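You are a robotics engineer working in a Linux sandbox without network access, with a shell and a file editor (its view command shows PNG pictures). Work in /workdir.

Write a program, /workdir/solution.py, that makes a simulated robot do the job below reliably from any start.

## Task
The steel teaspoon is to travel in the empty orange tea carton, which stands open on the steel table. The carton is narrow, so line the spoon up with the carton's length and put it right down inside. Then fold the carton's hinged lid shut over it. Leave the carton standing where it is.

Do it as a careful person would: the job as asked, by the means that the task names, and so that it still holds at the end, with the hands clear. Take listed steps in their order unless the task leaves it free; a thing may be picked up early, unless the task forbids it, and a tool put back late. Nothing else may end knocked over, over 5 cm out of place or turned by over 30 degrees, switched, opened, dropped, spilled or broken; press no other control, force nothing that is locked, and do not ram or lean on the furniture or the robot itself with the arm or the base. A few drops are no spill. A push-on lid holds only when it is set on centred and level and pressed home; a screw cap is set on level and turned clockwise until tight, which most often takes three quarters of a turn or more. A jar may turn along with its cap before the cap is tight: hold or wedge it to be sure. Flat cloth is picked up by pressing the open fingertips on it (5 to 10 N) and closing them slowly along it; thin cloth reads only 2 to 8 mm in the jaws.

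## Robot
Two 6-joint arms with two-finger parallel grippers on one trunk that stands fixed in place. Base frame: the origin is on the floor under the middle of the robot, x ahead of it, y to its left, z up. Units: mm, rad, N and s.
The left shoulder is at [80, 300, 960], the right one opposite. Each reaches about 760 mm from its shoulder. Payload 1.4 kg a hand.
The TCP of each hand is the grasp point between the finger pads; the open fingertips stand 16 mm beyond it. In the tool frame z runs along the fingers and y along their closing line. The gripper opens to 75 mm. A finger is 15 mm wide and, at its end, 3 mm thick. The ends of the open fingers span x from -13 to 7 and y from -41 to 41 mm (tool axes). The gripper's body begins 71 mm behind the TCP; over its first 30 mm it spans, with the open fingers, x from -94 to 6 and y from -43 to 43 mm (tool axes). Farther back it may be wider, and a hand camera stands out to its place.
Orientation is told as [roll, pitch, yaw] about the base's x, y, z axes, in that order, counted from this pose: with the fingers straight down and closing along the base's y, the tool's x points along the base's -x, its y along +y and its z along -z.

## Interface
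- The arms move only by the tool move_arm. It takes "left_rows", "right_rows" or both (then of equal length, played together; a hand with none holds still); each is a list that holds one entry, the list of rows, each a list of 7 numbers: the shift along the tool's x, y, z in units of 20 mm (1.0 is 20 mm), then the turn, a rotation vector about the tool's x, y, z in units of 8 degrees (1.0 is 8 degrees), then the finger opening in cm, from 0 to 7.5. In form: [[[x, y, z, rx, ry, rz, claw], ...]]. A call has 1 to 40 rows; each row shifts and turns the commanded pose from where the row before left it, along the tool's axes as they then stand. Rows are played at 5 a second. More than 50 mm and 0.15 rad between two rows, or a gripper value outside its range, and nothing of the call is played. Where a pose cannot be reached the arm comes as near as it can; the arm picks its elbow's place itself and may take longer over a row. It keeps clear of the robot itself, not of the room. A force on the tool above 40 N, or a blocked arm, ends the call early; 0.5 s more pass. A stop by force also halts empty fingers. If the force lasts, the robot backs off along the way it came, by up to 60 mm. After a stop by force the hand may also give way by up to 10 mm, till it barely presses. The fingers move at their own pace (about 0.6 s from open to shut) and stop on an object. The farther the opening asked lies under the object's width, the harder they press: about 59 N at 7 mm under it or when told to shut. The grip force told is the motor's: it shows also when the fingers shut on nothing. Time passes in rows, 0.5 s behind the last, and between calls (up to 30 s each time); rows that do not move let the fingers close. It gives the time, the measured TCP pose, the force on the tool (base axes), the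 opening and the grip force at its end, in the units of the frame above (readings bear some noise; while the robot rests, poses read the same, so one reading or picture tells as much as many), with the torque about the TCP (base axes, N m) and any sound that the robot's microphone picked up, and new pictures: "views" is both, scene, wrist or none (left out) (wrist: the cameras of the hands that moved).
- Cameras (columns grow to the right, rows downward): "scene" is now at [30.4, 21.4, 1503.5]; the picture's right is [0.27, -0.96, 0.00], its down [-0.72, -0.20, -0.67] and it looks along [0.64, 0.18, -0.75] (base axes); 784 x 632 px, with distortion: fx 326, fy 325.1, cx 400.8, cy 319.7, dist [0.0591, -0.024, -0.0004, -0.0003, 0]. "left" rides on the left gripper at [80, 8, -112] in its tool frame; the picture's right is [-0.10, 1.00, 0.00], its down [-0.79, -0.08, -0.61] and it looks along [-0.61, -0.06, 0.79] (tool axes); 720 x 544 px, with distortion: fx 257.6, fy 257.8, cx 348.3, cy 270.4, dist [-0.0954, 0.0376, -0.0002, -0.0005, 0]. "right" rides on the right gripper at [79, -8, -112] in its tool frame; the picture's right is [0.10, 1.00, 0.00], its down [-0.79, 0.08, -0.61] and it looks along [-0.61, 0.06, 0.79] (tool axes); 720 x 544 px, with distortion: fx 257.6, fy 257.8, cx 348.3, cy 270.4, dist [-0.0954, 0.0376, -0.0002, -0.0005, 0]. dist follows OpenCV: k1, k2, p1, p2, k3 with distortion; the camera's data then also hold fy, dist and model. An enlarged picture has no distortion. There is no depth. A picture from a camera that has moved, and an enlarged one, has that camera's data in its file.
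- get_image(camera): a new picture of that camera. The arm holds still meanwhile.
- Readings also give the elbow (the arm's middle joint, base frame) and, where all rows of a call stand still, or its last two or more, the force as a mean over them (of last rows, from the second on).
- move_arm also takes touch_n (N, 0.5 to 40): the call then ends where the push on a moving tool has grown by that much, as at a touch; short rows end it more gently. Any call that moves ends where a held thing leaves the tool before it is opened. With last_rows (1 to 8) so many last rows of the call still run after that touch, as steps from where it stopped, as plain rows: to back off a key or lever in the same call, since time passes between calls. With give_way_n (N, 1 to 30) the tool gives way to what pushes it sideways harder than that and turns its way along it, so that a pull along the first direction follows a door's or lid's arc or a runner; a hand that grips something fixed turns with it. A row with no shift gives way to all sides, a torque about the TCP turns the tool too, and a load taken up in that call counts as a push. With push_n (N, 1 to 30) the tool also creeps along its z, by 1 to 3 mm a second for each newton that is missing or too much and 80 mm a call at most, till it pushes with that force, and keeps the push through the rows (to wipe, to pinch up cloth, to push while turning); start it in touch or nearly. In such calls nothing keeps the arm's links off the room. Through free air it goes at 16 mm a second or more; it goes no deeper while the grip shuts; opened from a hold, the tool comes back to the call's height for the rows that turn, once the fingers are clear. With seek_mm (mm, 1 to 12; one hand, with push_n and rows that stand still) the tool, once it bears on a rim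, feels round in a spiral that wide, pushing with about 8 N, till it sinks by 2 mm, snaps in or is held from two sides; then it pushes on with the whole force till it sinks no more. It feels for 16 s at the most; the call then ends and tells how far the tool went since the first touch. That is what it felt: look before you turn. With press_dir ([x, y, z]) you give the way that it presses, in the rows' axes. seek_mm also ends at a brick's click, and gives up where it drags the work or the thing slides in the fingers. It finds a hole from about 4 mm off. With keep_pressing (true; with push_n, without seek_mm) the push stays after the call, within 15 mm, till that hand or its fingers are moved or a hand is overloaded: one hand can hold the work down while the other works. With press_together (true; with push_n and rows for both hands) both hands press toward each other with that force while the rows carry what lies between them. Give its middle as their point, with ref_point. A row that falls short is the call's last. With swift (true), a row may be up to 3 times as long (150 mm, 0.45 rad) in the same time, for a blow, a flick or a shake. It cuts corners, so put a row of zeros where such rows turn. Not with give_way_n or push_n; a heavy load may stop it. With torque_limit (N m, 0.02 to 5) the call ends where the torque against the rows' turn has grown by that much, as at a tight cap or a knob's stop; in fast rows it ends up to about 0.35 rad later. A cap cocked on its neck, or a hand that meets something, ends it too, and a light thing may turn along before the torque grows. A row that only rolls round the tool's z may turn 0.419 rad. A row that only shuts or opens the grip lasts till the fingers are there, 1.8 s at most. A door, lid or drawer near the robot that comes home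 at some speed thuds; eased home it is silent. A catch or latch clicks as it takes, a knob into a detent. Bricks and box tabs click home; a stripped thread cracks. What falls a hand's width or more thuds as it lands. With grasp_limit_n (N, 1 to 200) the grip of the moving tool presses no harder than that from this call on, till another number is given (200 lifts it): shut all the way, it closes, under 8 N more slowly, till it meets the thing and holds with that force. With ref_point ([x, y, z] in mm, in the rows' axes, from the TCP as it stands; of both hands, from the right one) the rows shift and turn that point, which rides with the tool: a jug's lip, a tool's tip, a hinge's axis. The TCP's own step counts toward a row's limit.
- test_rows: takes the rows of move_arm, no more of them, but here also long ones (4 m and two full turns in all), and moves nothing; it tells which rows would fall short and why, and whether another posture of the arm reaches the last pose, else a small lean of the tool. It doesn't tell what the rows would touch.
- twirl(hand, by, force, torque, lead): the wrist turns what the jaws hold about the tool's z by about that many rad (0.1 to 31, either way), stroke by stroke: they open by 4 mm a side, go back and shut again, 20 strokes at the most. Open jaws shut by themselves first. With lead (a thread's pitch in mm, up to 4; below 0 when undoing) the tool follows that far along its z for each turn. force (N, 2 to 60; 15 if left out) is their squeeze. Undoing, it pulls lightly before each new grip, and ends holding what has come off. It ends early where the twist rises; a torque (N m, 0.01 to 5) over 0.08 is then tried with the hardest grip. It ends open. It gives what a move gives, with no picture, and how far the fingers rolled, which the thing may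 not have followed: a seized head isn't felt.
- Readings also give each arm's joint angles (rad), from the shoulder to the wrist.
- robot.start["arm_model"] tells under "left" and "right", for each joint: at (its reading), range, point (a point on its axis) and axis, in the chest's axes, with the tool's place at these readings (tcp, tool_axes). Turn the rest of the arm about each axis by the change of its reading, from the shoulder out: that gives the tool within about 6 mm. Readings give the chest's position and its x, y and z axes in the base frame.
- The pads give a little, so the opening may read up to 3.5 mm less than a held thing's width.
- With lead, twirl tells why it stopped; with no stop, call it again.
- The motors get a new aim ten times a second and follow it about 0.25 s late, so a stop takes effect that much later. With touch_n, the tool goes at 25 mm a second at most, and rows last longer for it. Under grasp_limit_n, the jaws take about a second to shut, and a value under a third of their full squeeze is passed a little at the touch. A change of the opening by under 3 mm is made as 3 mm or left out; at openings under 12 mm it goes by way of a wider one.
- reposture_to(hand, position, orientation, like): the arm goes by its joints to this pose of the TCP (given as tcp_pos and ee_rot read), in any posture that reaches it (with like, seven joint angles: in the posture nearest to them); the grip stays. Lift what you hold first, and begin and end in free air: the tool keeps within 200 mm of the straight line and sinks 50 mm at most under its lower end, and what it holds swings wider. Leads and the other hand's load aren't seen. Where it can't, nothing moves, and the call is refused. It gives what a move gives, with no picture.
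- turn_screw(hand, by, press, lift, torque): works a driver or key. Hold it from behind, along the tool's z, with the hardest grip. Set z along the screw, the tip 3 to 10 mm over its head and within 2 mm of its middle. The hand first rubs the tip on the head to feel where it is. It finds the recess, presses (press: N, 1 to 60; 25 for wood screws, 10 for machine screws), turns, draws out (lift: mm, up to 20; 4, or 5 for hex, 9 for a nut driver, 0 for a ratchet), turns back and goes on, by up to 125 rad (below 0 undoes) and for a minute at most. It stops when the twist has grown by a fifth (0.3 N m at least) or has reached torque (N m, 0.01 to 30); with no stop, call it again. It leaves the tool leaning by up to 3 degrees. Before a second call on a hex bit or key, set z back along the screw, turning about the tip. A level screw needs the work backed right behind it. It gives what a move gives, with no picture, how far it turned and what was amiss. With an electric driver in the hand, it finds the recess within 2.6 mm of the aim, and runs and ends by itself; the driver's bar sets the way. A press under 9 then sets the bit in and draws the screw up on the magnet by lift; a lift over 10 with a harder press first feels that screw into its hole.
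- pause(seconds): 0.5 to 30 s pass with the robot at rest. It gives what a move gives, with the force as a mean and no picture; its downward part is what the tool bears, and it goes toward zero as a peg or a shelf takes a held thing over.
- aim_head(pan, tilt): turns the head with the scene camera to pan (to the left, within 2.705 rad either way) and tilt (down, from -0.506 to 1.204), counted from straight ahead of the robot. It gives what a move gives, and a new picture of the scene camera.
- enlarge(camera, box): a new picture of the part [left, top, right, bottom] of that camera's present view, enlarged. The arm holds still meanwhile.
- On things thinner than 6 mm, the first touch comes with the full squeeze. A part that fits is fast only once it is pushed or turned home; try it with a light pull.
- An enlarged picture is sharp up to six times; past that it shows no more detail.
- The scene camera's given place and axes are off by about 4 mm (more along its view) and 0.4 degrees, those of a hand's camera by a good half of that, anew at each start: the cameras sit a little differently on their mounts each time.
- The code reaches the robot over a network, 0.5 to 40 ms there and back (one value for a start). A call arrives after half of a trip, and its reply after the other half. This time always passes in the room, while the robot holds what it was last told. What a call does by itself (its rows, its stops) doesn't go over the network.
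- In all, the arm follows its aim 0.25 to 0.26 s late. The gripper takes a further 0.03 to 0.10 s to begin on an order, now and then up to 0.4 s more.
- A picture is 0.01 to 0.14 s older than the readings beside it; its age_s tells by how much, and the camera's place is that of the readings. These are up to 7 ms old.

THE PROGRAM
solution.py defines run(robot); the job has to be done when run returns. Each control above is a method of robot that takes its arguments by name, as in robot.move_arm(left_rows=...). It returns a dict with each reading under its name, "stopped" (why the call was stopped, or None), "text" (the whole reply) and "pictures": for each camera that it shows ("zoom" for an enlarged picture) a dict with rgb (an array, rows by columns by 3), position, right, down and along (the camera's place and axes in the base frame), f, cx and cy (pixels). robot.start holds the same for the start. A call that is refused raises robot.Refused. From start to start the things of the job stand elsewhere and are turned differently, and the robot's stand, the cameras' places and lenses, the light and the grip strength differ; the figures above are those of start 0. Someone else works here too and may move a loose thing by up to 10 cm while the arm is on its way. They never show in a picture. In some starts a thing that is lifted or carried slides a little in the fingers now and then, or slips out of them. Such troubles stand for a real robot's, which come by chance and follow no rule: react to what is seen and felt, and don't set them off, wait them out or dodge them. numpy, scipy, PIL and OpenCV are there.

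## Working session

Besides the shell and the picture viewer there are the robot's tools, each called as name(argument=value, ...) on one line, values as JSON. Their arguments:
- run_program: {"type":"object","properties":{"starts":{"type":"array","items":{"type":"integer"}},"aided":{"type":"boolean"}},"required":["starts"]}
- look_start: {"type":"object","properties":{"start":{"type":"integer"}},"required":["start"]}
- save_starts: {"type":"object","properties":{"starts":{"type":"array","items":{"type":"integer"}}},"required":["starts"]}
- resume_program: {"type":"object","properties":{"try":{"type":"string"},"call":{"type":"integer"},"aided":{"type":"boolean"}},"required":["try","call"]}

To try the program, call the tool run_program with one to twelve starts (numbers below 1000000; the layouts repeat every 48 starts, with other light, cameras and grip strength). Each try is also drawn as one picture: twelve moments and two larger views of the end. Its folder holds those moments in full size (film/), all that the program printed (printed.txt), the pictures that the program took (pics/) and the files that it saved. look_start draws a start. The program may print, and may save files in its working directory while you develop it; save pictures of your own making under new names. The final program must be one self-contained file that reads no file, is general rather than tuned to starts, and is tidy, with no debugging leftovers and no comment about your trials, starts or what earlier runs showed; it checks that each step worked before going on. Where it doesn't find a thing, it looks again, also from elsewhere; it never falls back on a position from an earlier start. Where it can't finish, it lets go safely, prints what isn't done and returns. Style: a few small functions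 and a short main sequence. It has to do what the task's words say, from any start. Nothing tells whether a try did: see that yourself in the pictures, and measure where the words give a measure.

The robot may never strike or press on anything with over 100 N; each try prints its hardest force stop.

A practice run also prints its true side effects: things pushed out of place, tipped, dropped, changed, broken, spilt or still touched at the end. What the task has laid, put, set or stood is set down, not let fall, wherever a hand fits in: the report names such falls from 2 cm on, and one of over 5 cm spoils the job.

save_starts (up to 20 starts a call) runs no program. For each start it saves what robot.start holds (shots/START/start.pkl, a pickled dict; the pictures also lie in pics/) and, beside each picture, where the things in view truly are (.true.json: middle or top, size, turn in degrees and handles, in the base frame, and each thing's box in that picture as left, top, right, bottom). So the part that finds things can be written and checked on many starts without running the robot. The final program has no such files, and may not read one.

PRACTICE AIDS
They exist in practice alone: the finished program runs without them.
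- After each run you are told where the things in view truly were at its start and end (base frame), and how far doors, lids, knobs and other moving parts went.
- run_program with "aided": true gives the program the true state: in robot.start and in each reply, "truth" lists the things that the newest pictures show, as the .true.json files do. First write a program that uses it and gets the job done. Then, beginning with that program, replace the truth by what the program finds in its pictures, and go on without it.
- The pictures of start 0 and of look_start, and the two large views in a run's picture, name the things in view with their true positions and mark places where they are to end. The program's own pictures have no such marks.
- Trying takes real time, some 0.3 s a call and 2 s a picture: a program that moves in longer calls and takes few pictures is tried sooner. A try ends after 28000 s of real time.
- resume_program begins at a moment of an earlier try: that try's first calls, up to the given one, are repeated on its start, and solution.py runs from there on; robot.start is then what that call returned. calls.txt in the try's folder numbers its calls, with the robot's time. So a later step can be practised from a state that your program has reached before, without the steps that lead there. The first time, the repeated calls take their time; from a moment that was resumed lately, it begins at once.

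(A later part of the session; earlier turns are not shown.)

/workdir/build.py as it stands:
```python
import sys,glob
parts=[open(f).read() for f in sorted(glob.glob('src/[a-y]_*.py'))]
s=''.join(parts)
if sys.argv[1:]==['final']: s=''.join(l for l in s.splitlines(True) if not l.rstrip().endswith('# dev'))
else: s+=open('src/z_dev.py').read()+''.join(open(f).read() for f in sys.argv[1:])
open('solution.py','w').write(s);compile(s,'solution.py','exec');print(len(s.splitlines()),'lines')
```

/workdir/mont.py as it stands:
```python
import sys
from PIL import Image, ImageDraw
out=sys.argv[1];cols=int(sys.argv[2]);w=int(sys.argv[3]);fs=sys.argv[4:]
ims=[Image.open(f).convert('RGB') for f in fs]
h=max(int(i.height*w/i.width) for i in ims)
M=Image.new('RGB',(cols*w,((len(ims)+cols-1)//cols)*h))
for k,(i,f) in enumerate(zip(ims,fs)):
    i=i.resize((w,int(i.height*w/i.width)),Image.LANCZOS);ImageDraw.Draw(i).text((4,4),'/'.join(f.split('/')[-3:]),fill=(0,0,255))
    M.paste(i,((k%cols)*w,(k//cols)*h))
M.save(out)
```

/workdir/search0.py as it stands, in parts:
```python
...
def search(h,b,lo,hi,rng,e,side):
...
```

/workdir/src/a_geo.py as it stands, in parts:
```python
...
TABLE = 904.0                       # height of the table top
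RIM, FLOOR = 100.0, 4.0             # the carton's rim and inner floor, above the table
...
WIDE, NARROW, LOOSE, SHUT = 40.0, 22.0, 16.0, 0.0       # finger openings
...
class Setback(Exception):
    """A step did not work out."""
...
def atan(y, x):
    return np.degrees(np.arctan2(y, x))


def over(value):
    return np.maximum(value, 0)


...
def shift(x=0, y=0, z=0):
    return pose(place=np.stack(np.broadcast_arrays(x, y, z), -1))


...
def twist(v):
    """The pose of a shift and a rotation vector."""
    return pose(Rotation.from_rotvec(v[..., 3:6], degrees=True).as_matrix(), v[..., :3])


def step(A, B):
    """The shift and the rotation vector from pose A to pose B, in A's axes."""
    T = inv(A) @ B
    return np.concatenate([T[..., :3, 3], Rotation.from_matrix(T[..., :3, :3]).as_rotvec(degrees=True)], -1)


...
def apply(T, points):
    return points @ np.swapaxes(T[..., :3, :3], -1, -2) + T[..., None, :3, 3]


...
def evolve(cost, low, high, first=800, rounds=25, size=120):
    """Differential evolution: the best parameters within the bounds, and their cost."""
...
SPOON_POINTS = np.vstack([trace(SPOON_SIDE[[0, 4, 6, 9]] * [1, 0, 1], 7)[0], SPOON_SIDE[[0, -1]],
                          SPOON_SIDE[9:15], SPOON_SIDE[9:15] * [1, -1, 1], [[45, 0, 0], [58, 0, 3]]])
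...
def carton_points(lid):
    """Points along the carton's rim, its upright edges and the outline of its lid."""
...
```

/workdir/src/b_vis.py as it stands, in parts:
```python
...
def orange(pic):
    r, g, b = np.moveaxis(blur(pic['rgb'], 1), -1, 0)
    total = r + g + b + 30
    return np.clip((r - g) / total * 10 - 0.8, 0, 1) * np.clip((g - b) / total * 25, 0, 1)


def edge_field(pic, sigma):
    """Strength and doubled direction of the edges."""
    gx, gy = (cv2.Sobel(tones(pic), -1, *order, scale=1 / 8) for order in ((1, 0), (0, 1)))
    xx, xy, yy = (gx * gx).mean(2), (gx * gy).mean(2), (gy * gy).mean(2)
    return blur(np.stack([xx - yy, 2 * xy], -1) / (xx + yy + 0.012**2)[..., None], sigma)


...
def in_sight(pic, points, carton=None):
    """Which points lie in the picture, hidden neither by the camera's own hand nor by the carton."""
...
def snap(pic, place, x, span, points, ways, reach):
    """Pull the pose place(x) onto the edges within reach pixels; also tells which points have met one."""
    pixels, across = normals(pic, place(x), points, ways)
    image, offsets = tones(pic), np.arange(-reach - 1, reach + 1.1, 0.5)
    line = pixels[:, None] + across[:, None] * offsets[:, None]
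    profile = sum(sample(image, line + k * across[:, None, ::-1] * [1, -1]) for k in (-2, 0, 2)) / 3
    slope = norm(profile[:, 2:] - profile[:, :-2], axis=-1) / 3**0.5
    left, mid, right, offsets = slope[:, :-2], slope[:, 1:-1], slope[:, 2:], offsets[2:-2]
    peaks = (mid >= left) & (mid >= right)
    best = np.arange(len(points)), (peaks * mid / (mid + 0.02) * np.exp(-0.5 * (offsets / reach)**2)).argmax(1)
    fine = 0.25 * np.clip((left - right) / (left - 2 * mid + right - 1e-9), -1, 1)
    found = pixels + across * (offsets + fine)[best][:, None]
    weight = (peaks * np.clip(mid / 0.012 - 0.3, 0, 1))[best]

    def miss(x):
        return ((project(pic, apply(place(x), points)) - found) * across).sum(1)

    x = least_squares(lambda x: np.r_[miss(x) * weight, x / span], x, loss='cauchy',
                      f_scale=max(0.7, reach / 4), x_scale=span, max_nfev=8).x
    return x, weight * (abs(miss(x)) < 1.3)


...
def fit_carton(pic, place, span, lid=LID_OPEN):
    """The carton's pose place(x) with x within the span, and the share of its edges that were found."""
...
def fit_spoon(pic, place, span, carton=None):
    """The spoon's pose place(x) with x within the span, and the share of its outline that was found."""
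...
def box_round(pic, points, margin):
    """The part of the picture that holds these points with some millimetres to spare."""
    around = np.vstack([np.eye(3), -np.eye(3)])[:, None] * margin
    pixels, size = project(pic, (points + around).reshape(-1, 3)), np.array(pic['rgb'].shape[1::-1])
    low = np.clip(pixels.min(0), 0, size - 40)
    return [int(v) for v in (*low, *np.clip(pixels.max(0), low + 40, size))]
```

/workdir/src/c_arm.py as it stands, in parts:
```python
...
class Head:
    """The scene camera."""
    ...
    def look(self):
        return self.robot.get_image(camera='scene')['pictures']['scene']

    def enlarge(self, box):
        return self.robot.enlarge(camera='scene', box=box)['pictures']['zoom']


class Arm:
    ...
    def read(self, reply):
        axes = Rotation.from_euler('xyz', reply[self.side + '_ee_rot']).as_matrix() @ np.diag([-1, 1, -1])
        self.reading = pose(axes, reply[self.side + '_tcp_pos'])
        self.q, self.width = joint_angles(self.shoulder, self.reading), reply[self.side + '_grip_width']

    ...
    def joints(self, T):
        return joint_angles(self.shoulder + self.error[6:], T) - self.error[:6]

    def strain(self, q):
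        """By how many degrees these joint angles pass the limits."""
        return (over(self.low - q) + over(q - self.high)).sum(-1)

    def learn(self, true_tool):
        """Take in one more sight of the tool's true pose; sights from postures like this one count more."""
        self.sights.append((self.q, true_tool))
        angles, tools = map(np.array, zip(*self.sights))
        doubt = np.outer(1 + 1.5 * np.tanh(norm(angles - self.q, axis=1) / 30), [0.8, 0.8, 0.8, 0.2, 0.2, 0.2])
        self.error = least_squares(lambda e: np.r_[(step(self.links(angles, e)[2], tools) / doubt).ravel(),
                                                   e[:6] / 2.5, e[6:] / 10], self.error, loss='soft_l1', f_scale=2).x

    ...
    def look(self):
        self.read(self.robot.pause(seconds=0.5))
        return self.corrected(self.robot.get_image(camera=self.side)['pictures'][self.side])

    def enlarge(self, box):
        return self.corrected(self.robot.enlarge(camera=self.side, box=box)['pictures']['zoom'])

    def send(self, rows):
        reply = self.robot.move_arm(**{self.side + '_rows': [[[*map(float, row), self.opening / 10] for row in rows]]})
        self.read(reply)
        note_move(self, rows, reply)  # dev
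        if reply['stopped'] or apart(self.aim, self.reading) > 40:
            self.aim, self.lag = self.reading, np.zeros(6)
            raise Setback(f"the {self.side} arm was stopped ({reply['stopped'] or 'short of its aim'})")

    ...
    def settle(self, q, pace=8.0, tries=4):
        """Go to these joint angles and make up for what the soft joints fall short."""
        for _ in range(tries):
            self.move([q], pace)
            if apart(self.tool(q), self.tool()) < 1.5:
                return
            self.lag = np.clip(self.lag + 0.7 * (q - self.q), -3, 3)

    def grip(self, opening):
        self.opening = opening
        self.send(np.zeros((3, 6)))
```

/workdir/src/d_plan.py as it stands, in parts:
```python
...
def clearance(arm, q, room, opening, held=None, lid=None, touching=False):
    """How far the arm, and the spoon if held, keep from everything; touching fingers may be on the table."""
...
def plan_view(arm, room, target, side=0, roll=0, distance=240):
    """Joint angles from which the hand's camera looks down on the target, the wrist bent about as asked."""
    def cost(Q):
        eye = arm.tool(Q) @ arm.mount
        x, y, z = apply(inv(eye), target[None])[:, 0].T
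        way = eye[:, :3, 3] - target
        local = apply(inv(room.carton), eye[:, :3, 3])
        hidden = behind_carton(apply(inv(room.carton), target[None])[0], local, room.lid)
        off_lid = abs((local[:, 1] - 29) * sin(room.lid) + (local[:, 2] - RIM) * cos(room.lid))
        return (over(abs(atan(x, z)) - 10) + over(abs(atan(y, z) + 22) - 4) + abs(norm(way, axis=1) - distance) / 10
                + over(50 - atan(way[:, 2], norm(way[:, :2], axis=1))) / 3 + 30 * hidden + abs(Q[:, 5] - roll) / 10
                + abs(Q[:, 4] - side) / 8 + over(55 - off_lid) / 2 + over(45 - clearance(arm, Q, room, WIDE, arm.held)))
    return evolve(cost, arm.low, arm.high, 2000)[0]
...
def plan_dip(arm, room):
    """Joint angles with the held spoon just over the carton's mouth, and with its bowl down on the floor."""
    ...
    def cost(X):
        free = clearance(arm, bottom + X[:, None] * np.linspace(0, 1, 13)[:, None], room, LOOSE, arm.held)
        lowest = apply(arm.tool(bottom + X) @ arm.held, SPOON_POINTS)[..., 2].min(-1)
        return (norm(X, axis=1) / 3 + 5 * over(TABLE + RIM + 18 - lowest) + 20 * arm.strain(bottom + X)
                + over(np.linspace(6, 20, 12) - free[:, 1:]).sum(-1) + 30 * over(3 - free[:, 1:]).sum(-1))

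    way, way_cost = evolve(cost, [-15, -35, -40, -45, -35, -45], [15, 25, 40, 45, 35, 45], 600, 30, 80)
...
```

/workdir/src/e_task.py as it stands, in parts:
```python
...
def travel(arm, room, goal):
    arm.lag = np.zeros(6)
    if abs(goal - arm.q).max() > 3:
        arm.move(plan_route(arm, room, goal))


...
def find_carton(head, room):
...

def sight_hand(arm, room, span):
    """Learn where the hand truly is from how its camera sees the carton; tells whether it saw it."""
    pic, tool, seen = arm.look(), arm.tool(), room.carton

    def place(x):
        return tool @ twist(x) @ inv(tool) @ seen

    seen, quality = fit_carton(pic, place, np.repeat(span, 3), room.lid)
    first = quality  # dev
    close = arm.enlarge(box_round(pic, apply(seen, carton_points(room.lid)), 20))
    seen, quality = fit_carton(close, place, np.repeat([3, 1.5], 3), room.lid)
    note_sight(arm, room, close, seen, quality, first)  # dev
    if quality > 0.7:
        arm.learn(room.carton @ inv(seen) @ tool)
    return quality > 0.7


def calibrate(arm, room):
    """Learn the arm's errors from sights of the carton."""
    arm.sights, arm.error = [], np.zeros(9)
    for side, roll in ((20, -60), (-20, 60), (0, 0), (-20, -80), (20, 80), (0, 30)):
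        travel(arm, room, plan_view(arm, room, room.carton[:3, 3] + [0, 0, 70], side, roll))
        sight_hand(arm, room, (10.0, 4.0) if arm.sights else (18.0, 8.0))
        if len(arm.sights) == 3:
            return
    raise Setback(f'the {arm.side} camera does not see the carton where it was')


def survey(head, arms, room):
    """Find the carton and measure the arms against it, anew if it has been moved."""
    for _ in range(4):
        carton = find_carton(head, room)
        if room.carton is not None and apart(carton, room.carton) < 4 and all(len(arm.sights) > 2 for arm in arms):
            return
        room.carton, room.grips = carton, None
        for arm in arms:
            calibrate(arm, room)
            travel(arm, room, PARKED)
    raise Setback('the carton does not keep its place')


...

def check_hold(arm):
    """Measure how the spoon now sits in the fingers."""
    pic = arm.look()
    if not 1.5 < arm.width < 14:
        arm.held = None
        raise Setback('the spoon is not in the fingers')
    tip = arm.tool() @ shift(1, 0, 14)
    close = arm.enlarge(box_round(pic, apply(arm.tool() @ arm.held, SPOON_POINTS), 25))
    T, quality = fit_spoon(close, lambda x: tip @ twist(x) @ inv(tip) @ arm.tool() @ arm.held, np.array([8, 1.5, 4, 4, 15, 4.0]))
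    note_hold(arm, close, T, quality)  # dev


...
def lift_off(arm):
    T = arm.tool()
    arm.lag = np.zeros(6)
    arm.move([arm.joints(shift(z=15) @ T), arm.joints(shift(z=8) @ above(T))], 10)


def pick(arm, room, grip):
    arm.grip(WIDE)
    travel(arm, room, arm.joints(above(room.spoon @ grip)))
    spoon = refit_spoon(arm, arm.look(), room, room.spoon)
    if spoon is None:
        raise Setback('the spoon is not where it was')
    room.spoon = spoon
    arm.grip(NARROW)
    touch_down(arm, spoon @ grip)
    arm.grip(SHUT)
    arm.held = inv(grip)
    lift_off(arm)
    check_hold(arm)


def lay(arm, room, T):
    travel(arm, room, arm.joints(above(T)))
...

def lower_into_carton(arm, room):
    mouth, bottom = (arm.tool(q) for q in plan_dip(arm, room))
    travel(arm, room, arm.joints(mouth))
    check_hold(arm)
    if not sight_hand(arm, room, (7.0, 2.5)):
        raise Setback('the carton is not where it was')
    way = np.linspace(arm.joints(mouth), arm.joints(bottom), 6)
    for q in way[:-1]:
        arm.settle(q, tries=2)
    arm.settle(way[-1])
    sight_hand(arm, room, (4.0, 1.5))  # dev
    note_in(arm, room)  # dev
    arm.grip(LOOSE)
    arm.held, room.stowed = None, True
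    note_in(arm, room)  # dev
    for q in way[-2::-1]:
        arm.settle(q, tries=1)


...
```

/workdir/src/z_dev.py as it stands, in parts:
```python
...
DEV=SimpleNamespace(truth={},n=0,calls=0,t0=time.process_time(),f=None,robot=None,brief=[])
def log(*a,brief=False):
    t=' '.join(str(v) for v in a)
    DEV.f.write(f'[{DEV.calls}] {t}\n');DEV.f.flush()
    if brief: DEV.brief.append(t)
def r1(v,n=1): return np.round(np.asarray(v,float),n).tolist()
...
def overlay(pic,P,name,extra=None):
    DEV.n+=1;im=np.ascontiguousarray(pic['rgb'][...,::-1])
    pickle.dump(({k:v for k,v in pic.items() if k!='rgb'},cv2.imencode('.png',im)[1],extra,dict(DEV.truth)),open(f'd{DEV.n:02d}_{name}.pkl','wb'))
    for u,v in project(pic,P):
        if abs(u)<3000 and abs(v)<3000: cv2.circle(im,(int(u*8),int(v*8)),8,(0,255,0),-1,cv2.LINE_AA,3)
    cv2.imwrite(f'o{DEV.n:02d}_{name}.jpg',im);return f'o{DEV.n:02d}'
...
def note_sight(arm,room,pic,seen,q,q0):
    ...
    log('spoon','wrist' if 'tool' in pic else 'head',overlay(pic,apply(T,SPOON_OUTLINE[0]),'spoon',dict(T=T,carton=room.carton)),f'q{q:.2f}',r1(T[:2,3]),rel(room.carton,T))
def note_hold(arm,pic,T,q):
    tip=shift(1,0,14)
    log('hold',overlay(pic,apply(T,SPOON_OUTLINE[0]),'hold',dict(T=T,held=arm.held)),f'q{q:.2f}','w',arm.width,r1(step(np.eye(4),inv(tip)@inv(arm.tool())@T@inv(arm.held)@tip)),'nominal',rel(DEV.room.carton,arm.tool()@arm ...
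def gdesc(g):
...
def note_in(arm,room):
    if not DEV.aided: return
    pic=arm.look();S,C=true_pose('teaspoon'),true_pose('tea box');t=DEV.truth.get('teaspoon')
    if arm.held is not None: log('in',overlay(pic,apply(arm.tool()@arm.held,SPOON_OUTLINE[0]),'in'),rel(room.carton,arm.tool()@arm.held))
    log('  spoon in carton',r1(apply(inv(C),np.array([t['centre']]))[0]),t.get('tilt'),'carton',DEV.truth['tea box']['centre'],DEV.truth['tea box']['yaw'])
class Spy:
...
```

View /workdir/runs/015_start0/film.png

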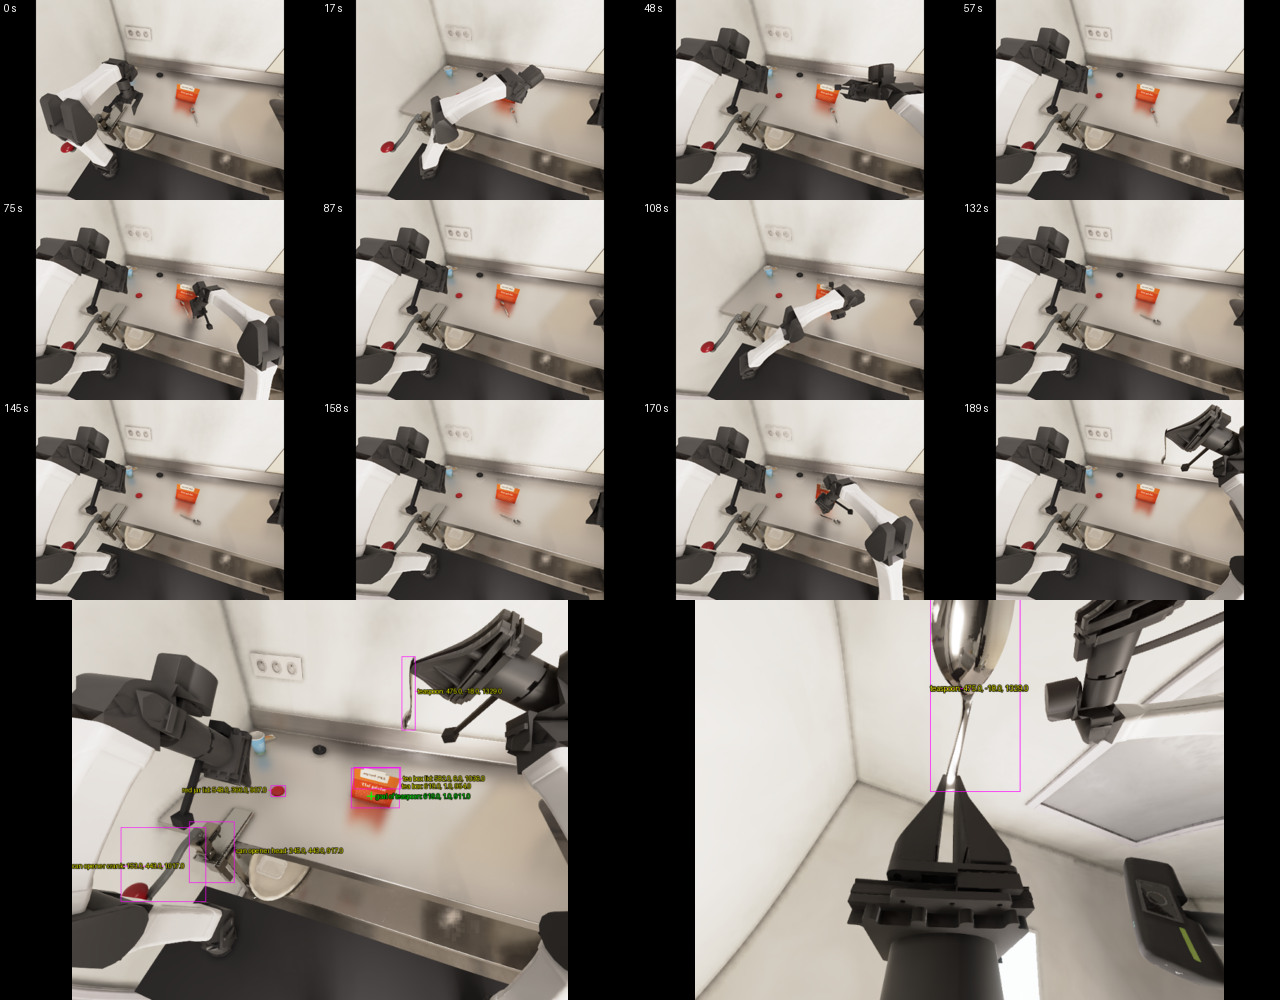

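```bash
cd /workdir && sed -n '/PICK/,$p' runs/015_start3/log.txt | cut -c1-130; grep -v ' mv ' runs/015_start20/log.txt | cut -c1-190;  python mont.py view/a.png 4 400 runs/015_start0/o{11,13,14,15,16,18,19,26,27}_*.jpg runs/015_start1/o{13,14}_*.jpg runs/015_start0/o04_*.jpg
```

```text
[35] PICK 74 (dir inf best 47 n2001) r f0 s-25 p48 l-18 [530.0, -232.0]
[36]    mv r 3 [314.0, -295.0, 1167.0] miss [1.1, 2.3, 1.9] 0.7 F [1.0, -0.0, 1.0] w 40.0  
[37]    mv r 16 [645.0, -172.0, 971.0] miss [-1.5, -0.6, 2.1] 0.6 F [-7.0, -3.0, -2.0] w 40.0  
[40] spoon wrist o10 q0.79 [664.4, -175.6] err [-3.5, 1.9, 0.0] yaw -0.3 tilt est 0 true 0
[41]    mv r 3 [646.0, -171.0, 966.0] miss [-0.2, -0.4, -2.5] 0.4 F [5.0, 2.0, 2.0] w 21.9  
[42]    mv r 5 [663.0, -181.0, 949.0] miss [-0.7, 2.6, -0.3] 0.3 F [3.0, 2.0, 1.0] w 21.9  
[43]    mv r 3 [665.0, -185.0, 933.0] miss [-1.0, -0.0, -6.0] 0.7 F [6.0, 2.0, 1.0] w 21.9  
[44]    mv r 2 [668.0, -187.0, 933.0] miss [-0.1, -0.2, 4.2] 0.2 F [2.0, 2.0, 1.0] w 21.9  
[45]    mv r 5 [670.0, -188.0, 921.0] miss [0.2, 0.1, 1.3] 0.4 F [10.0, 4.0, 4.0] w 22.1  
[46]    mv r 2 [670.0, -188.0, 921.0] miss [0.2, 0.1, 4.2] 0.4 F [7.0, 3.0, 4.0] w 22.1  
[46] touch 3 [0.2, 0.1, 1.2] tool axes [-0.8, 0.6, -0.7, -0.3, 0.2, -0.2]
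[47]    mv r 3 [670.0, -188.0, 920.0] miss [-0.0, -0.1, 3.5] 0.6 F [-7.0, -2.0, -0.0] w 5.4  
[48]    mv r 9 [661.0, -181.0, 941.0] miss [19.2, -13.4, -36.7] 0.8 F [-7.0, -3.0, -2.0] w 0.0 stopped in row 5 (right hand): the 
[48] STOP stopped in row 5 (right hand): the held thing left the tool; the commanded pose is now the measured one
[48] SETBACK the right arm was stopped (stopped in row 5 (right hand): the held thing left the tool; the commanded pose is now the
[48] cpu 13 calls 48
[4] carton o01 q0.93 [527.0, -27.6, 902.5] [-4.2, 1.9, -1.5, 0.0, 0.0, -0.0]
[8] sight left o02 q0.85 0.85 tool off [-0.2, 10.5, -1.7, -1.4, 1.4, -0.1] carton [13.3, -9.1, 7.7, -0.4, -1.9, 0.4]
[12] sight left o03 q0.83 0.93 tool off [2.5, -0.2, 0.4, 0.5, -0.3, 0.3] carton [0.3, 1.8, 1.4, 0.2, 0.3, 0.6]
[16] sight left o04 q0.79 0.85 tool off [0.7, -1.6, -0.3, -0.3, 0.2, -0.1] carton [1.3, 1.1, -0.5, -0.1, -0.3, -0.1]
[21] sight right o05 q0.92 0.86 tool off [6.2, 8.2, 4.0, -1.6, 4.1, 2.1] carton [4.5, 17.7, 11.6, 2.2, -1.4, 4.1]
[25] sight right o06 q0.37 0.34 tool off [1.8, -8.3, -0.4, 2.6, -1.1, 1.2] carton [7.4, 12.0, 8.1, 2.3, -1.4, 1.6]
[29] sight right o07 q0.49 0.40 tool off [-1.2, 7.2, -19.6, 7.6, 6.1, -3.5] carton [13.6, 38.8, -5.6, 10.2, -0.6, 1.8]
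[33] sight right o08 q0.34 0.32 tool off [5.1, 2.9, -16.1, -4.8, 4.6, -0.1] carton [11.5, 34.9, -4.4, 6.3, -2.3, 0.5]
[37] sight right o09 q0.29 0.22 tool off [5.6, 11.9, -10.8, -5.8, -4.8, 6.2] carton [-26.8, -17.6, -17.5, -2.8, 6.9, 6.2]
[41] sight right o10 q0.36 0.33 tool off [-0.5, -0.8, -2.3, 5.8, 4.3, -2.6] carton [15.8, 20.3, 7.8, 6.2, -4.5, -0.9]
[41] SETBACK the right camera does not see the carton where it was
[44] carton o11 q1.00 [541.1, 48.6, 902.7] [-4.0, 2.3, -1.3, 0.0, 0.0, -0.5]
[48] sight left o12 q0.87 0.87 tool off [-1.4, 9.6, -1.9, -1.2, 1.6, -0.4] carton [13.3, -6.3, 6.6, 0.2, -2.0, 0.3]
[52] sight left o13 q0.86 0.91 tool off [-0.7, -1.3, 0.9, 0.2, -0.4, 0.3] carton [1.3, 1.2, 2.1, 0.1, -0.3, 0.4]
[56] sight left o14 q0.87 0.83 tool off [-0.1, -0.1, 1.5, 0.2, -0.2, 0.2] carton [-0.4, 0.6, 1.7, 0.1, -0.2, 0.3]
[61] sight right o15 q0.96 0.89 tool off [6.7, 7.1, 3.2, -2.0, 4.1, 2.0] carton [0.5, 22.2, 9.9, 2.8, -0.9, 4.0]
[65] sight right o16 q0.85 0.84 tool off [3.4, 2.8, 2.6, 0.5, -0.1, 0.1] carton [1.4, -3.9, 1.1, 0.4, -0.3, 0.1]
[69] sight right o17 q0.93 0.83 tool off [0.6, -2.0, 0.2, 0.0, 0.1, 0.2] carton [0.3, 1.6, 1.0, -0.1, -0.2, 0.1]
[72] carton o18 q1.00 [541.1, 48.6, 902.6] [-4.0, 2.3, -1.4, 0.0, 0.0, -0.5]
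[74] spoon head o19 q0.79 [452.6, -231.2] err [4.0, -0.3, 0.0] yaw 0.4 tilt est 0 true 0
[75] PICK 46 (dir 46 best 42 n2001) r f0 s-47 p-16 l-0 
[80] spoon wrist o20 q0.67 [445.8, -233.4] err [-2.8, -2.6, 0.0] yaw -1.9 tilt est 0 true 0
[87] touch 6 [0.8, 1.2, -2.1] tool axes [0.8, -0.0, 2.4, -0.4, 0.4, -0.3]
[92] hold o21 q0.87 w 7.9 [2.0, 0.1, -1.4, 6.6, -2.9, 1.2] nominal err [-4.7, -0.3, -1.1] yaw -0.9 tilt est 1 true 9 | fit err [-3.9, 1.1, -1.6] yaw -0.1 tilt est 8 true 9
[92] DIP 48 way 9 end 180 [51.0, 5.0, -31.0, 67.0, 1.0, 0.0] clear [6.0, 15.0, 12.0, 14.0, 40.0, 61.0, 87.0]
[96] hold o22 q0.77 w 7.9 [-2.3, 1.7, 21.0, 4.4, 6.9, -0.0] nominal err [0.9, 0.8, 0.3] yaw 5.9 tilt est 89 true 88 | fit err [11.7, 11.5, -2.3] yaw 31.6 tilt est 81 true 88
[99] sight right o23 q0.00 0.00 tool off [6.1, 1.0, -5.7, 1.9, 1.2, -0.8] carton [7.3, 14.4, 6.0, 2.0, -0.3, 1.2]
[99] SETBACK the carton is not where it was
[99] cpu 21 calls 99
```

View /workdir/view/a.png

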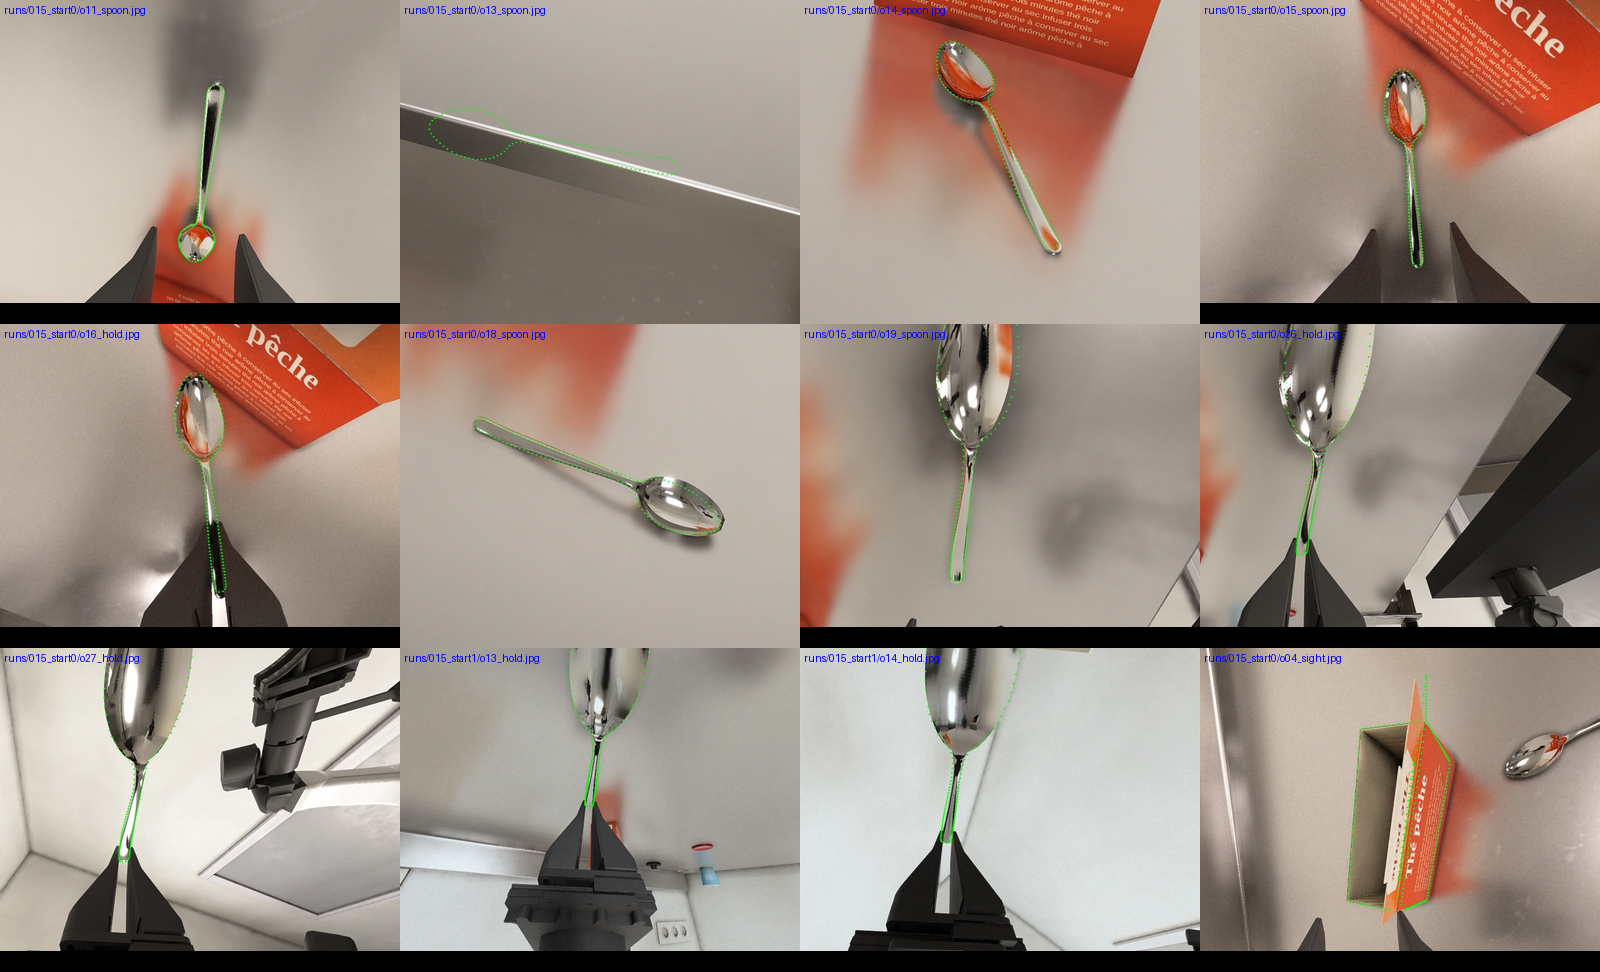

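```bash
cd /workdir && cat > dev/sub.py <<'EOF'
def sub(f,a,b):
    f='/workdir/src/'+f+'.py';s=open(f).read();assert s.count(a)==1,(f,a,s.count(a));open(f,'w').write(s.replace(a,b))
def redef(f,name,new):
    import re
    f='/workdir/src/'+f+'.py';s=open(f).read()
    m=re.search(r'^def '+name+r'\(.*?(?=^\S|\Z)',s,re.S|re.M) if False else re.search(r'^def '+name+r'\(.*?\n(?=\n\n\S|\Z)',s,re.S|re.M)
    assert m,name
    open(f,'w').write(s[:m.start()]+new.strip('\n')+'\n'+s[m.end():])
EOF
python - <<'EOF'
exec(open('dev/sub.py').read())
sub('c_arm',"""        if reply['stopped'] or apart""","""        if self.width < 1.5:
            self.held = None
        if reply['stopped'] or apart""")
sub('d_plan',"""        free = clearance(arm, bottom + X[:, None] * np.linspace(0, 1, 13)[:, None], room, LOOSE, arm.held)
        lowest = apply(arm.tool(bottom + X) @ arm.held, SPOON_POINTS)[..., 2].min(-1)
        return (norm(X, axis=1) / 3 + 5 * over(TABLE + RIM + 18 - lowest) + 20 * arm.strain(bottom + X)
                + over(np.linspace(6, 20, 12) - free[:, 1:]).sum(-1) + 30 * over(3 - free[:, 1:]).sum(-1))
""","""        free = clearance(arm, bottom + X[:, None] * np.linspace(0, 1, 16)[1:, None], room, LOOSE, arm.held)
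        height = apply(arm.tool(bottom + X) @ arm.held, SPOON_POINTS)[..., 2].min(-1) - TABLE - RIM
        return (norm(X, axis=1) / 3 + 5 * over(18 - height) + 2 * over(height - 22) + 20 * arm.strain(bottom + X)
                + 0.7 * over(np.linspace(6, 18, 15) - free).sum(-1) + 30 * over(3 - free).sum(-1))
""")
sub('d_plan',"over(55 - off_lid) / 2","over(55 - off_lid)")
sub('b_vis',"""loss='cauchy',
                      f_scale""","""bounds=(-1.3 * span, 1.3 * span), loss='cauchy',
                      f_scale""")
sub('b_vis','''def edge_field(pic, sigma):''','''def new_orange(before, now):
    """How many pixels of orange show where none was in an earlier picture from the same place."""
    fresh = (orange(now) > 0.7) & (cv2.dilate(orange(before), np.ones((5, 5))) < 0.4)
    return cv2.erode(fresh.astype(np.uint8), np.ones((3, 3))).sum()


def edge_field(pic, sigma):''')
redef('e_task','sight_hand','''
def sight_hand(arm, room, span):
    """Learn where the hand truly is from how its camera sees the carton; tells whether it saw it."""
    pic, tool, seen = arm.look(), arm.tool(), room.carton
    if in_sight(pic, apply(seen, carton_points(room.lid))).mean() < 0.6:
        return False

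    def place(x):
        return tool @ twist(x) @ inv(tool) @ seen

    seen, quality = fit_carton(pic, place, np.repeat(span, 3), room.lid)
    first = quality  # dev
    close = arm.enlarge(box_round(pic, apply(seen, carton_points(room.lid)), 20))
    seen, quality = fit_carton(close, place, np.repeat([3, 1.5], 3), room.lid)
    note_sight(arm, room, close, seen, quality, first)  # dev
    if quality > 0.73:
        arm.learn(room.carton @ inv(seen) @ tool)
    return quality > 0.73


def check_carton(head, room):
    """Make sure that the carton has not been moved since the last survey."""
    count = new_orange(room.picture, head.look())
    log('new orange', count)  # dev
    if count > 25:
        raise Setback('the carton has been moved')
''')
redef('e_task','calibrate','''
def calibrate(head, arm, room):
    """Learn the arm's errors from sights of the carton."""
    arm.sights, arm.error = [], np.zeros(9)
    for side, roll in ((20, -60), (-20, 60), (0, 0), (-20, -80), (20, 80), (0, 30)):
        travel(arm, room, plan_view(arm, room, room.carton[:3, 3] + [0, 0, 70], side, roll))
        if not sight_hand(arm, room, (10.0, 4.0) if arm.sights else (18.0, 8.0)):
            check_carton(head, room)
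        if len(arm.sights) == 3:
            return
    raise Setback(f'the {arm.side} camera does not see the carton')
''')
sub('e_task',"""        carton = find_carton(head, room)
        if room.carton""","""        carton, room.picture = find_carton(head, room), head.look()
        if room.carton""")
sub('e_task',"calibrate(arm, room)","calibrate(head, arm, room)")
redef('e_task','check_hold','''
def check_hold(arm):
    """Measure how the spoon now sits in the fingers."""
    pic, spoon = arm.look(), arm.tool() @ arm.held
    pivot = shift(*apply(inv(arm.held), np.array([[1, 0, 14.0]]))[0])
    close = arm.enlarge(box_round(pic, apply(spoon, SPOON_POINTS), 25))
    T, quality = fit_spoon(close, lambda x: spoon @ pivot @ twist(x) @ inv(pivot), np.array([8, 1, 1.5, 15, 12, 8.0]))
    note_hold(arm, close, T, quality, pivot)  # dev
    if quality > 0.55:
        arm.held = inv(arm.tool()) @ T
''')
sub('e_task',"""    arm.grip(SHUT)
    arm.held = inv(grip)
    lift_off(arm)
    check_hold(arm)""","""    arm.held = inv(grip)
    arm.grip(SHUT)
    lift_off(arm)
    if arm.held is None:
        raise Setback('the spoon is not in the fingers')
    check_hold(arm)""")
redef('e_task','lower_into_carton','''
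def lower_into_carton(head, arm, room):
    mouth, bottom = (arm.tool(q) for q in plan_dip(arm, room))
    travel(arm, room, arm.joints(mouth))
    check_carton(head, room)
    held = arm.held  # dev
    check_hold(arm)  # dev
    arm.held = held  # dev
    sight_hand(arm, room, (7.0, 2.5))
    way = np.linspace(arm.joints(mouth), arm.joints(bottom), 6)
    for q in way[:-1]:
        arm.settle(q, tries=2)
    arm.settle(way[-1])
    check_carton(head, room)
    note_in(arm, room)  # dev
    arm.grip(LOOSE)
    arm.held, room.stowed = None, True
    note_in(arm, room)  # dev
    for q in way[-2::-1]:
        arm.settle(q, tries=1)
    look_inside(arm, room)  # dev
''')
sub('e_task',"        lower_into_carton(arm, room)","        lower_into_carton(head, arm, room)")
sub('z_dev',"""def note_hold(arm,pic,T,q):
    tip=shift(1,0,14)
""","""def look_inside(arm,room):
    floor=apply(room.carton,np.array([[x,y,8.0] for x in(-60,0,60) for y in(-15,15)]))
    def cost(Q):
        eye=arm.tool(Q)@arm.mount;l=apply(inv(room.carton),eye[:,:3,3]);x,y,z=apply(inv(eye),floor.mean(0)[None])[:,0].T
        return over(abs(atan(x,z))-35)+over(abs(atan(y,z)+22)-10)+over(abs(l[:,0])-50)/4+abs(l[:,1]+3)/2+abs(l[:,2]-230)/10+over(35-clearance(arm,Q,room,WIDE))
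    q,c=evolve(cost,arm.low,arm.high,3000,40);travel(arm,room,q);pic=arm.look();close=arm.enlarge(box_round(pic,floor,30))
    log('inside',f'{c:.0f}',overlay(close,floor,'inside',dict(carton=room.carton)))
def note_hold(arm,pic,T,q,pivot):
""")
sub('z_dev',"r1(step(np.eye(4),inv(tip)@inv(arm.tool())@T@inv(arm.held)@tip))","r1(step(arm.tool()@arm.held@pivot,T@pivot))")
sub('z_dev',"dict(T=T,held=arm.held)","dict(T=T,held=arm.held,carton=DEV.room.carton)")
sub('z_dev',"    log('  spoon in carton',r1(apply(inv(C),np.array([t['centre']]))[0]),t.get('tilt'),'carton',DEV.truth['tea box']['centre'],DEV.truth['tea box']['yaw'])","    log('in carton',r1(apply(inv(C),np.array([t['centre']]))[0],0),t.get('tilt'),brief=True)")
sub('z_dev',"    pic=arm.look();S,C=","    pic=arm.look();Head(arm.robot).look();S,C=")
EOF
python build.py
```

```text
1094 lines
```

run_program(starts=[0,1,3,20], aided=true)

```text
start 0: the program ran to its end; ended at 213 s after 162 calls; force stops 0; side effects: none; picture: runs/016_start0/film.png
truly, at the start (base frame, mm): teaspoon middle [466.0, -77.0, 911.0], turned 22.0 degrees; tea box middle [619.0, 1.0, 954.0], turned 84.0 degrees; tea box lid middle [582.0, 6.0, 1036.0], turned to 105.0 degrees (shut 0.0, open 105.0); can opener head middle [245.0, 443.0, 917.0], slid to -0.0 (shut 0.0, open 100.0); can opener crank middle [153.0, 443.0, 1017.0], turned to 0.0 degrees (shut 0.0, open 360.0); red jar lid middle [548.0, 366.0, 907.0], turned -90.0 degrees
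truly, at the end (base frame, mm): teaspoon middle [626.0, 3.0, 915.0], turned -102.0 degrees; tea box middle [619.0, 2.0, 954.0], turned 84.0 degrees; tea box lid middle [622.0, 2.0, 1006.0], turned to 2.4 degrees (shut 0.0, open 105.0); can opener crank middle [153.0, 443.0, 1017.0], turned to 0.0 degrees (shut 0.0, open 360.0); can opener head middle [245.0, 443.0, 917.0], slid to -0.0 (shut 0.0, open 100.0); red jar lid middle [548.0, 366.0, 907.0], turned -90.0 degrees
truly, parts that move: tea box lid turns from 0 (shut) to 105 (open) degrees: 105 at the start, 2.4 to 105 on the way, 2.4 at the end; can opener head slides from 0 (shut) to 100 (open) mm: -0 at the start, -0 to -0 on the way, -0 at the end; can opener crank turns from 0 (shut) to 360 (open) degrees: 0 at the start, 0 to 0 on the way, 0 at the end; silver drive wheel turns from 0 (shut) to 360 (open) degrees: 0 at the start, 0 to 0 on the way, 0 at the end; silver roller arm slides from 0 (shut) to 3 (open) mm: -0 at the start, -0 to -0 on the way, -0 at the end; silver roller turns from 0 (shut) to 360 (open) degrees: 0 at the start, 0 to 0 on the way, 0 at the end
PICK 74 (dir 89 best 60 n2001) r f180 s-16 p-16 l0 [425.0, -130.0] | PICK 60 (dir 60 best 60 n2001) r f0 s-35 p-0 l-0  | SETBACK the spoon is not where it was | PICK 60 (dir 60 best 60 n2001) r f0 s-35 p-0 l-0  | DIP 62 way 89 end 180 [69.0, -3.0, 6.0, 67.0, 2.0, 1.0] clear [6.0, 5.0, 8.0, 11.0, 20.0, 23.0, 26.0] | in carton [-35.0, 0.0, 73.0] 70 | in carton [2.0, -7.0, 11.0] 13 | LID 4.5 o24 | cpu 22 calls 162

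start 1: the program ran to its end; ended at 144 s after 111 calls; force stops 0; side effects: none; picture: runs/016_start1/film.png
truly, at the start (base frame, mm): teaspoon middle [442.0, -10.0, 911.0], turned -159.0 degrees; tea box middle [668.0, 157.0, 954.0], turned 45.0 degrees; tea box lid middle [642.0, 184.0, 1036.0], turned to 105.0 degrees (shut 0.0, open 105.0); red jar lid middle [596.0, 450.0, 907.0], turned -90.0 degrees; can opener head middle [245.0, 693.0, 917.0], slid to -0.0 (shut 0.0, open 100.0); can opener crank middle [153.0, 693.0, 1017.0], turned to 0.0 degrees (shut 0.0, open 360.0)
truly, at the end (base frame, mm): tea box middle [669.0, 158.0, 954.0], turned 45.0 degrees; tea box lid middle [672.0, 157.0, 1005.0], turned to 0.3 degrees (shut 0.0, open 105.0); red jar lid middle [596.0, 450.0, 907.0], turned -90.0 degrees
truly, parts that move: tea box lid turns from 0 (shut) to 105 (open) degrees: 105 at the start, 0.3 to 105 on the way, 0.3 at the end; can opener head slides from 0 (shut) to 100 (open) mm: -0 at the start, -0 to -0 on the way, -0 at the end; can opener crank turns from 0 (shut) to 360 (open) degrees: 0 at the start, 0 to 0 on the way, 0 at the end
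PICK 55 (dir 55 best 55 n2001) r f0 s-61 p32 l-0  | DIP 66 way 11 end 180 [62.0, 12.0, -9.0, 67.0, 8.0, 7.0] clear [6.0, 9.0, 10.0, 8.0, 12.0, 18.0, 23.0] | in carton [-30.0, 4.0, 73.0] 62 | in carton [2.0, 12.0, 11.0] 18 | LID 1.5 o17 | cpu 17 calls 111

start 3: the program ran to its end; ended at 182 s after 138 calls; force stops 0; side effects: teaspoon is still touched; picture: runs/016_start3/film.png
truly, at the start (base frame, mm): teaspoon middle [672.0, -182.0, 911.0], turned 128.0 degrees; tea box middle [631.0, 95.0, 954.0], turned 42.0 degrees; tea box lid middle [606.0, 123.0, 1036.0], turned to 105.0 degrees (shut 0.0, open 105.0); can opener head middle [295.0, 643.0, 917.0], slid to -0.0 (shut 0.0, open 100.0); red jar lid middle [727.0, 400.0, 907.0], turned -90.0 degrees
truly, at the end (base frame, mm): teaspoon middle [607.0, 82.0, 1096.0], turned -126.0 degrees; tea box middle [631.0, 95.0, 954.0], turned 42.0 degrees; tea box lid middle [606.0, 123.0, 1036.0], turned to 105.0 degrees (shut 0.0, open 105.0); can opener crank middle [203.0, 643.0, 1017.0], turned to 0.0 degrees (shut 0.0, open 360.0); red jar lid middle [727.0, 400.0, 907.0], turned -90.0 degrees; silver drive wheel middle [320.0, 643.0, 953.0], turned to 0.0 degrees (shut 0.0, open 360.0); can opener head middle [295.0, 643.0, 917.0], slid to -0.0 (shut 0.0, open 100.0)
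truly, parts that move: tea box lid turns from 0 (shut) to 105 (open) degrees: 105 at the start, 105 to 105 on the way, 105 at the end; can opener head slides from 0 (shut) to 100 (open) mm: -0 at the start, -0 to -0 on the way, -0 at the end; can opener crank turns from 0 (shut) to 360 (open) degrees: 0 at the start, 0 to 0 on the way, 0 at the end; silver drive wheel turns from 0 (shut) to 360 (open) degrees: 0 at the start, 0 to 0 on the way, 0 at the end; tap lever turns from 0 (shut) to 42 (open) degrees: 0 at the start, 0 to 0 on the way, 0 at the end
commanded pose is now the measured one | SETBACK the right arm was stopped (stopped in row 1 (right hand): the held thing left the tool; the commanded pose is now the measured one) | PICK 47 (dir 47 best 47 n2001) r f0 s-61 p24 l-0  | STOP stopped in row 10 (right hand): the held thing left the tool; the commanded pose is now the measured one | SETBACK the right arm was stopped (stopped in row 10 (right hand): the held thing left the tool; the commanded pose is now the measured one) | PICK 47 (dir 47 best 47 n2001) r f0 s-61 p24 l-0  | DIP 50 way 5 end 180 [51.0, 10.0, -17.0, 67.0, 6.0, 1.0] clear [6.0, 9.0, 12.0, 13.0, 14.0, 17.0, 22.0] | SETBACK the carton has been moved | cpu 24 calls 138

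start 20: the program ran to its end; ended at 242 s after 193 calls; force stops 0; side effects: none; picture: runs/016_start20/film.png
truly, at the start (base frame, mm): teaspoon middle [456.0, -234.0, 911.0], turned 57.0 degrees; tea box middle [531.0, -30.0, 954.0], turned -7.0 degrees; tea box lid middle [536.0, 7.0, 1036.0], turned to 105.0 degrees (shut 0.0, open 105.0); red jar lid middle [548.0, 339.0, 907.0], turned -90.0 degrees; can opener head middle [245.0, 643.0, 917.0], slid to -0.0 (shut 0.0, open 100.0)
truly, at the end (base frame, mm): tea box middle [524.0, -32.0, 954.0], turned -8.0 degrees; tea box lid middle [524.0, -35.0, 1005.0], turned to -0.0 degrees (shut 0.0, open 105.0); red jar lid middle [548.0, 339.0, 907.0], turned -90.0 degrees; can opener head middle [245.0, 643.0, 917.0], slid to -0.0 (shut 0.0, open 100.0)
truly, parts that move: tea box lid turns from 0 (shut) to 105 (open) degrees: 105 at the start, -0 to 105 on the way, -0 at the end; can opener head slides from 0 (shut) to 100 (open) mm: -0 at the start, -0 to -0 on the way, -0 at the end; can opener crank turns from 0 (shut) to 360 (open) degrees: 0 at the start, 0 to 0 on the way, 0 at the end; silver drive wheel turns from 0 (shut) to 360 (open) degrees: 0 at the start, 0 to 0 on the way, 0 at the end; tap lever turns from 0 (shut) to 42 (open) degrees: 0 at the start, 0 to 0 on the way, 0 at the end
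PICK 50 (dir 52 best 38 n2001) r f180 s-20 p-0 l-2 [459.0, -256.0] | PICK 38 (dir 38 best 38 n2001) r f0 s-57 p-0 l-0  | SETBACK the spoon is not in the fingers | PICK 38 (dir 38 best 38 n2001) r f0 s-57 p-0 l-0  | DIP 42 way 11 end 180 [36.0, 1.0, -13.0, 67.0, -6.0, 5.0] clear [6.0, 7.0, 9.0, 12.0, 12.0, 15.0, 27.0] | in carton [-8.0, 2.0, 48.0] 33 | in carton [2.0, 6.0, 13.0] 16 | LID 1.5 o31 | cpu 26 calls 193
```

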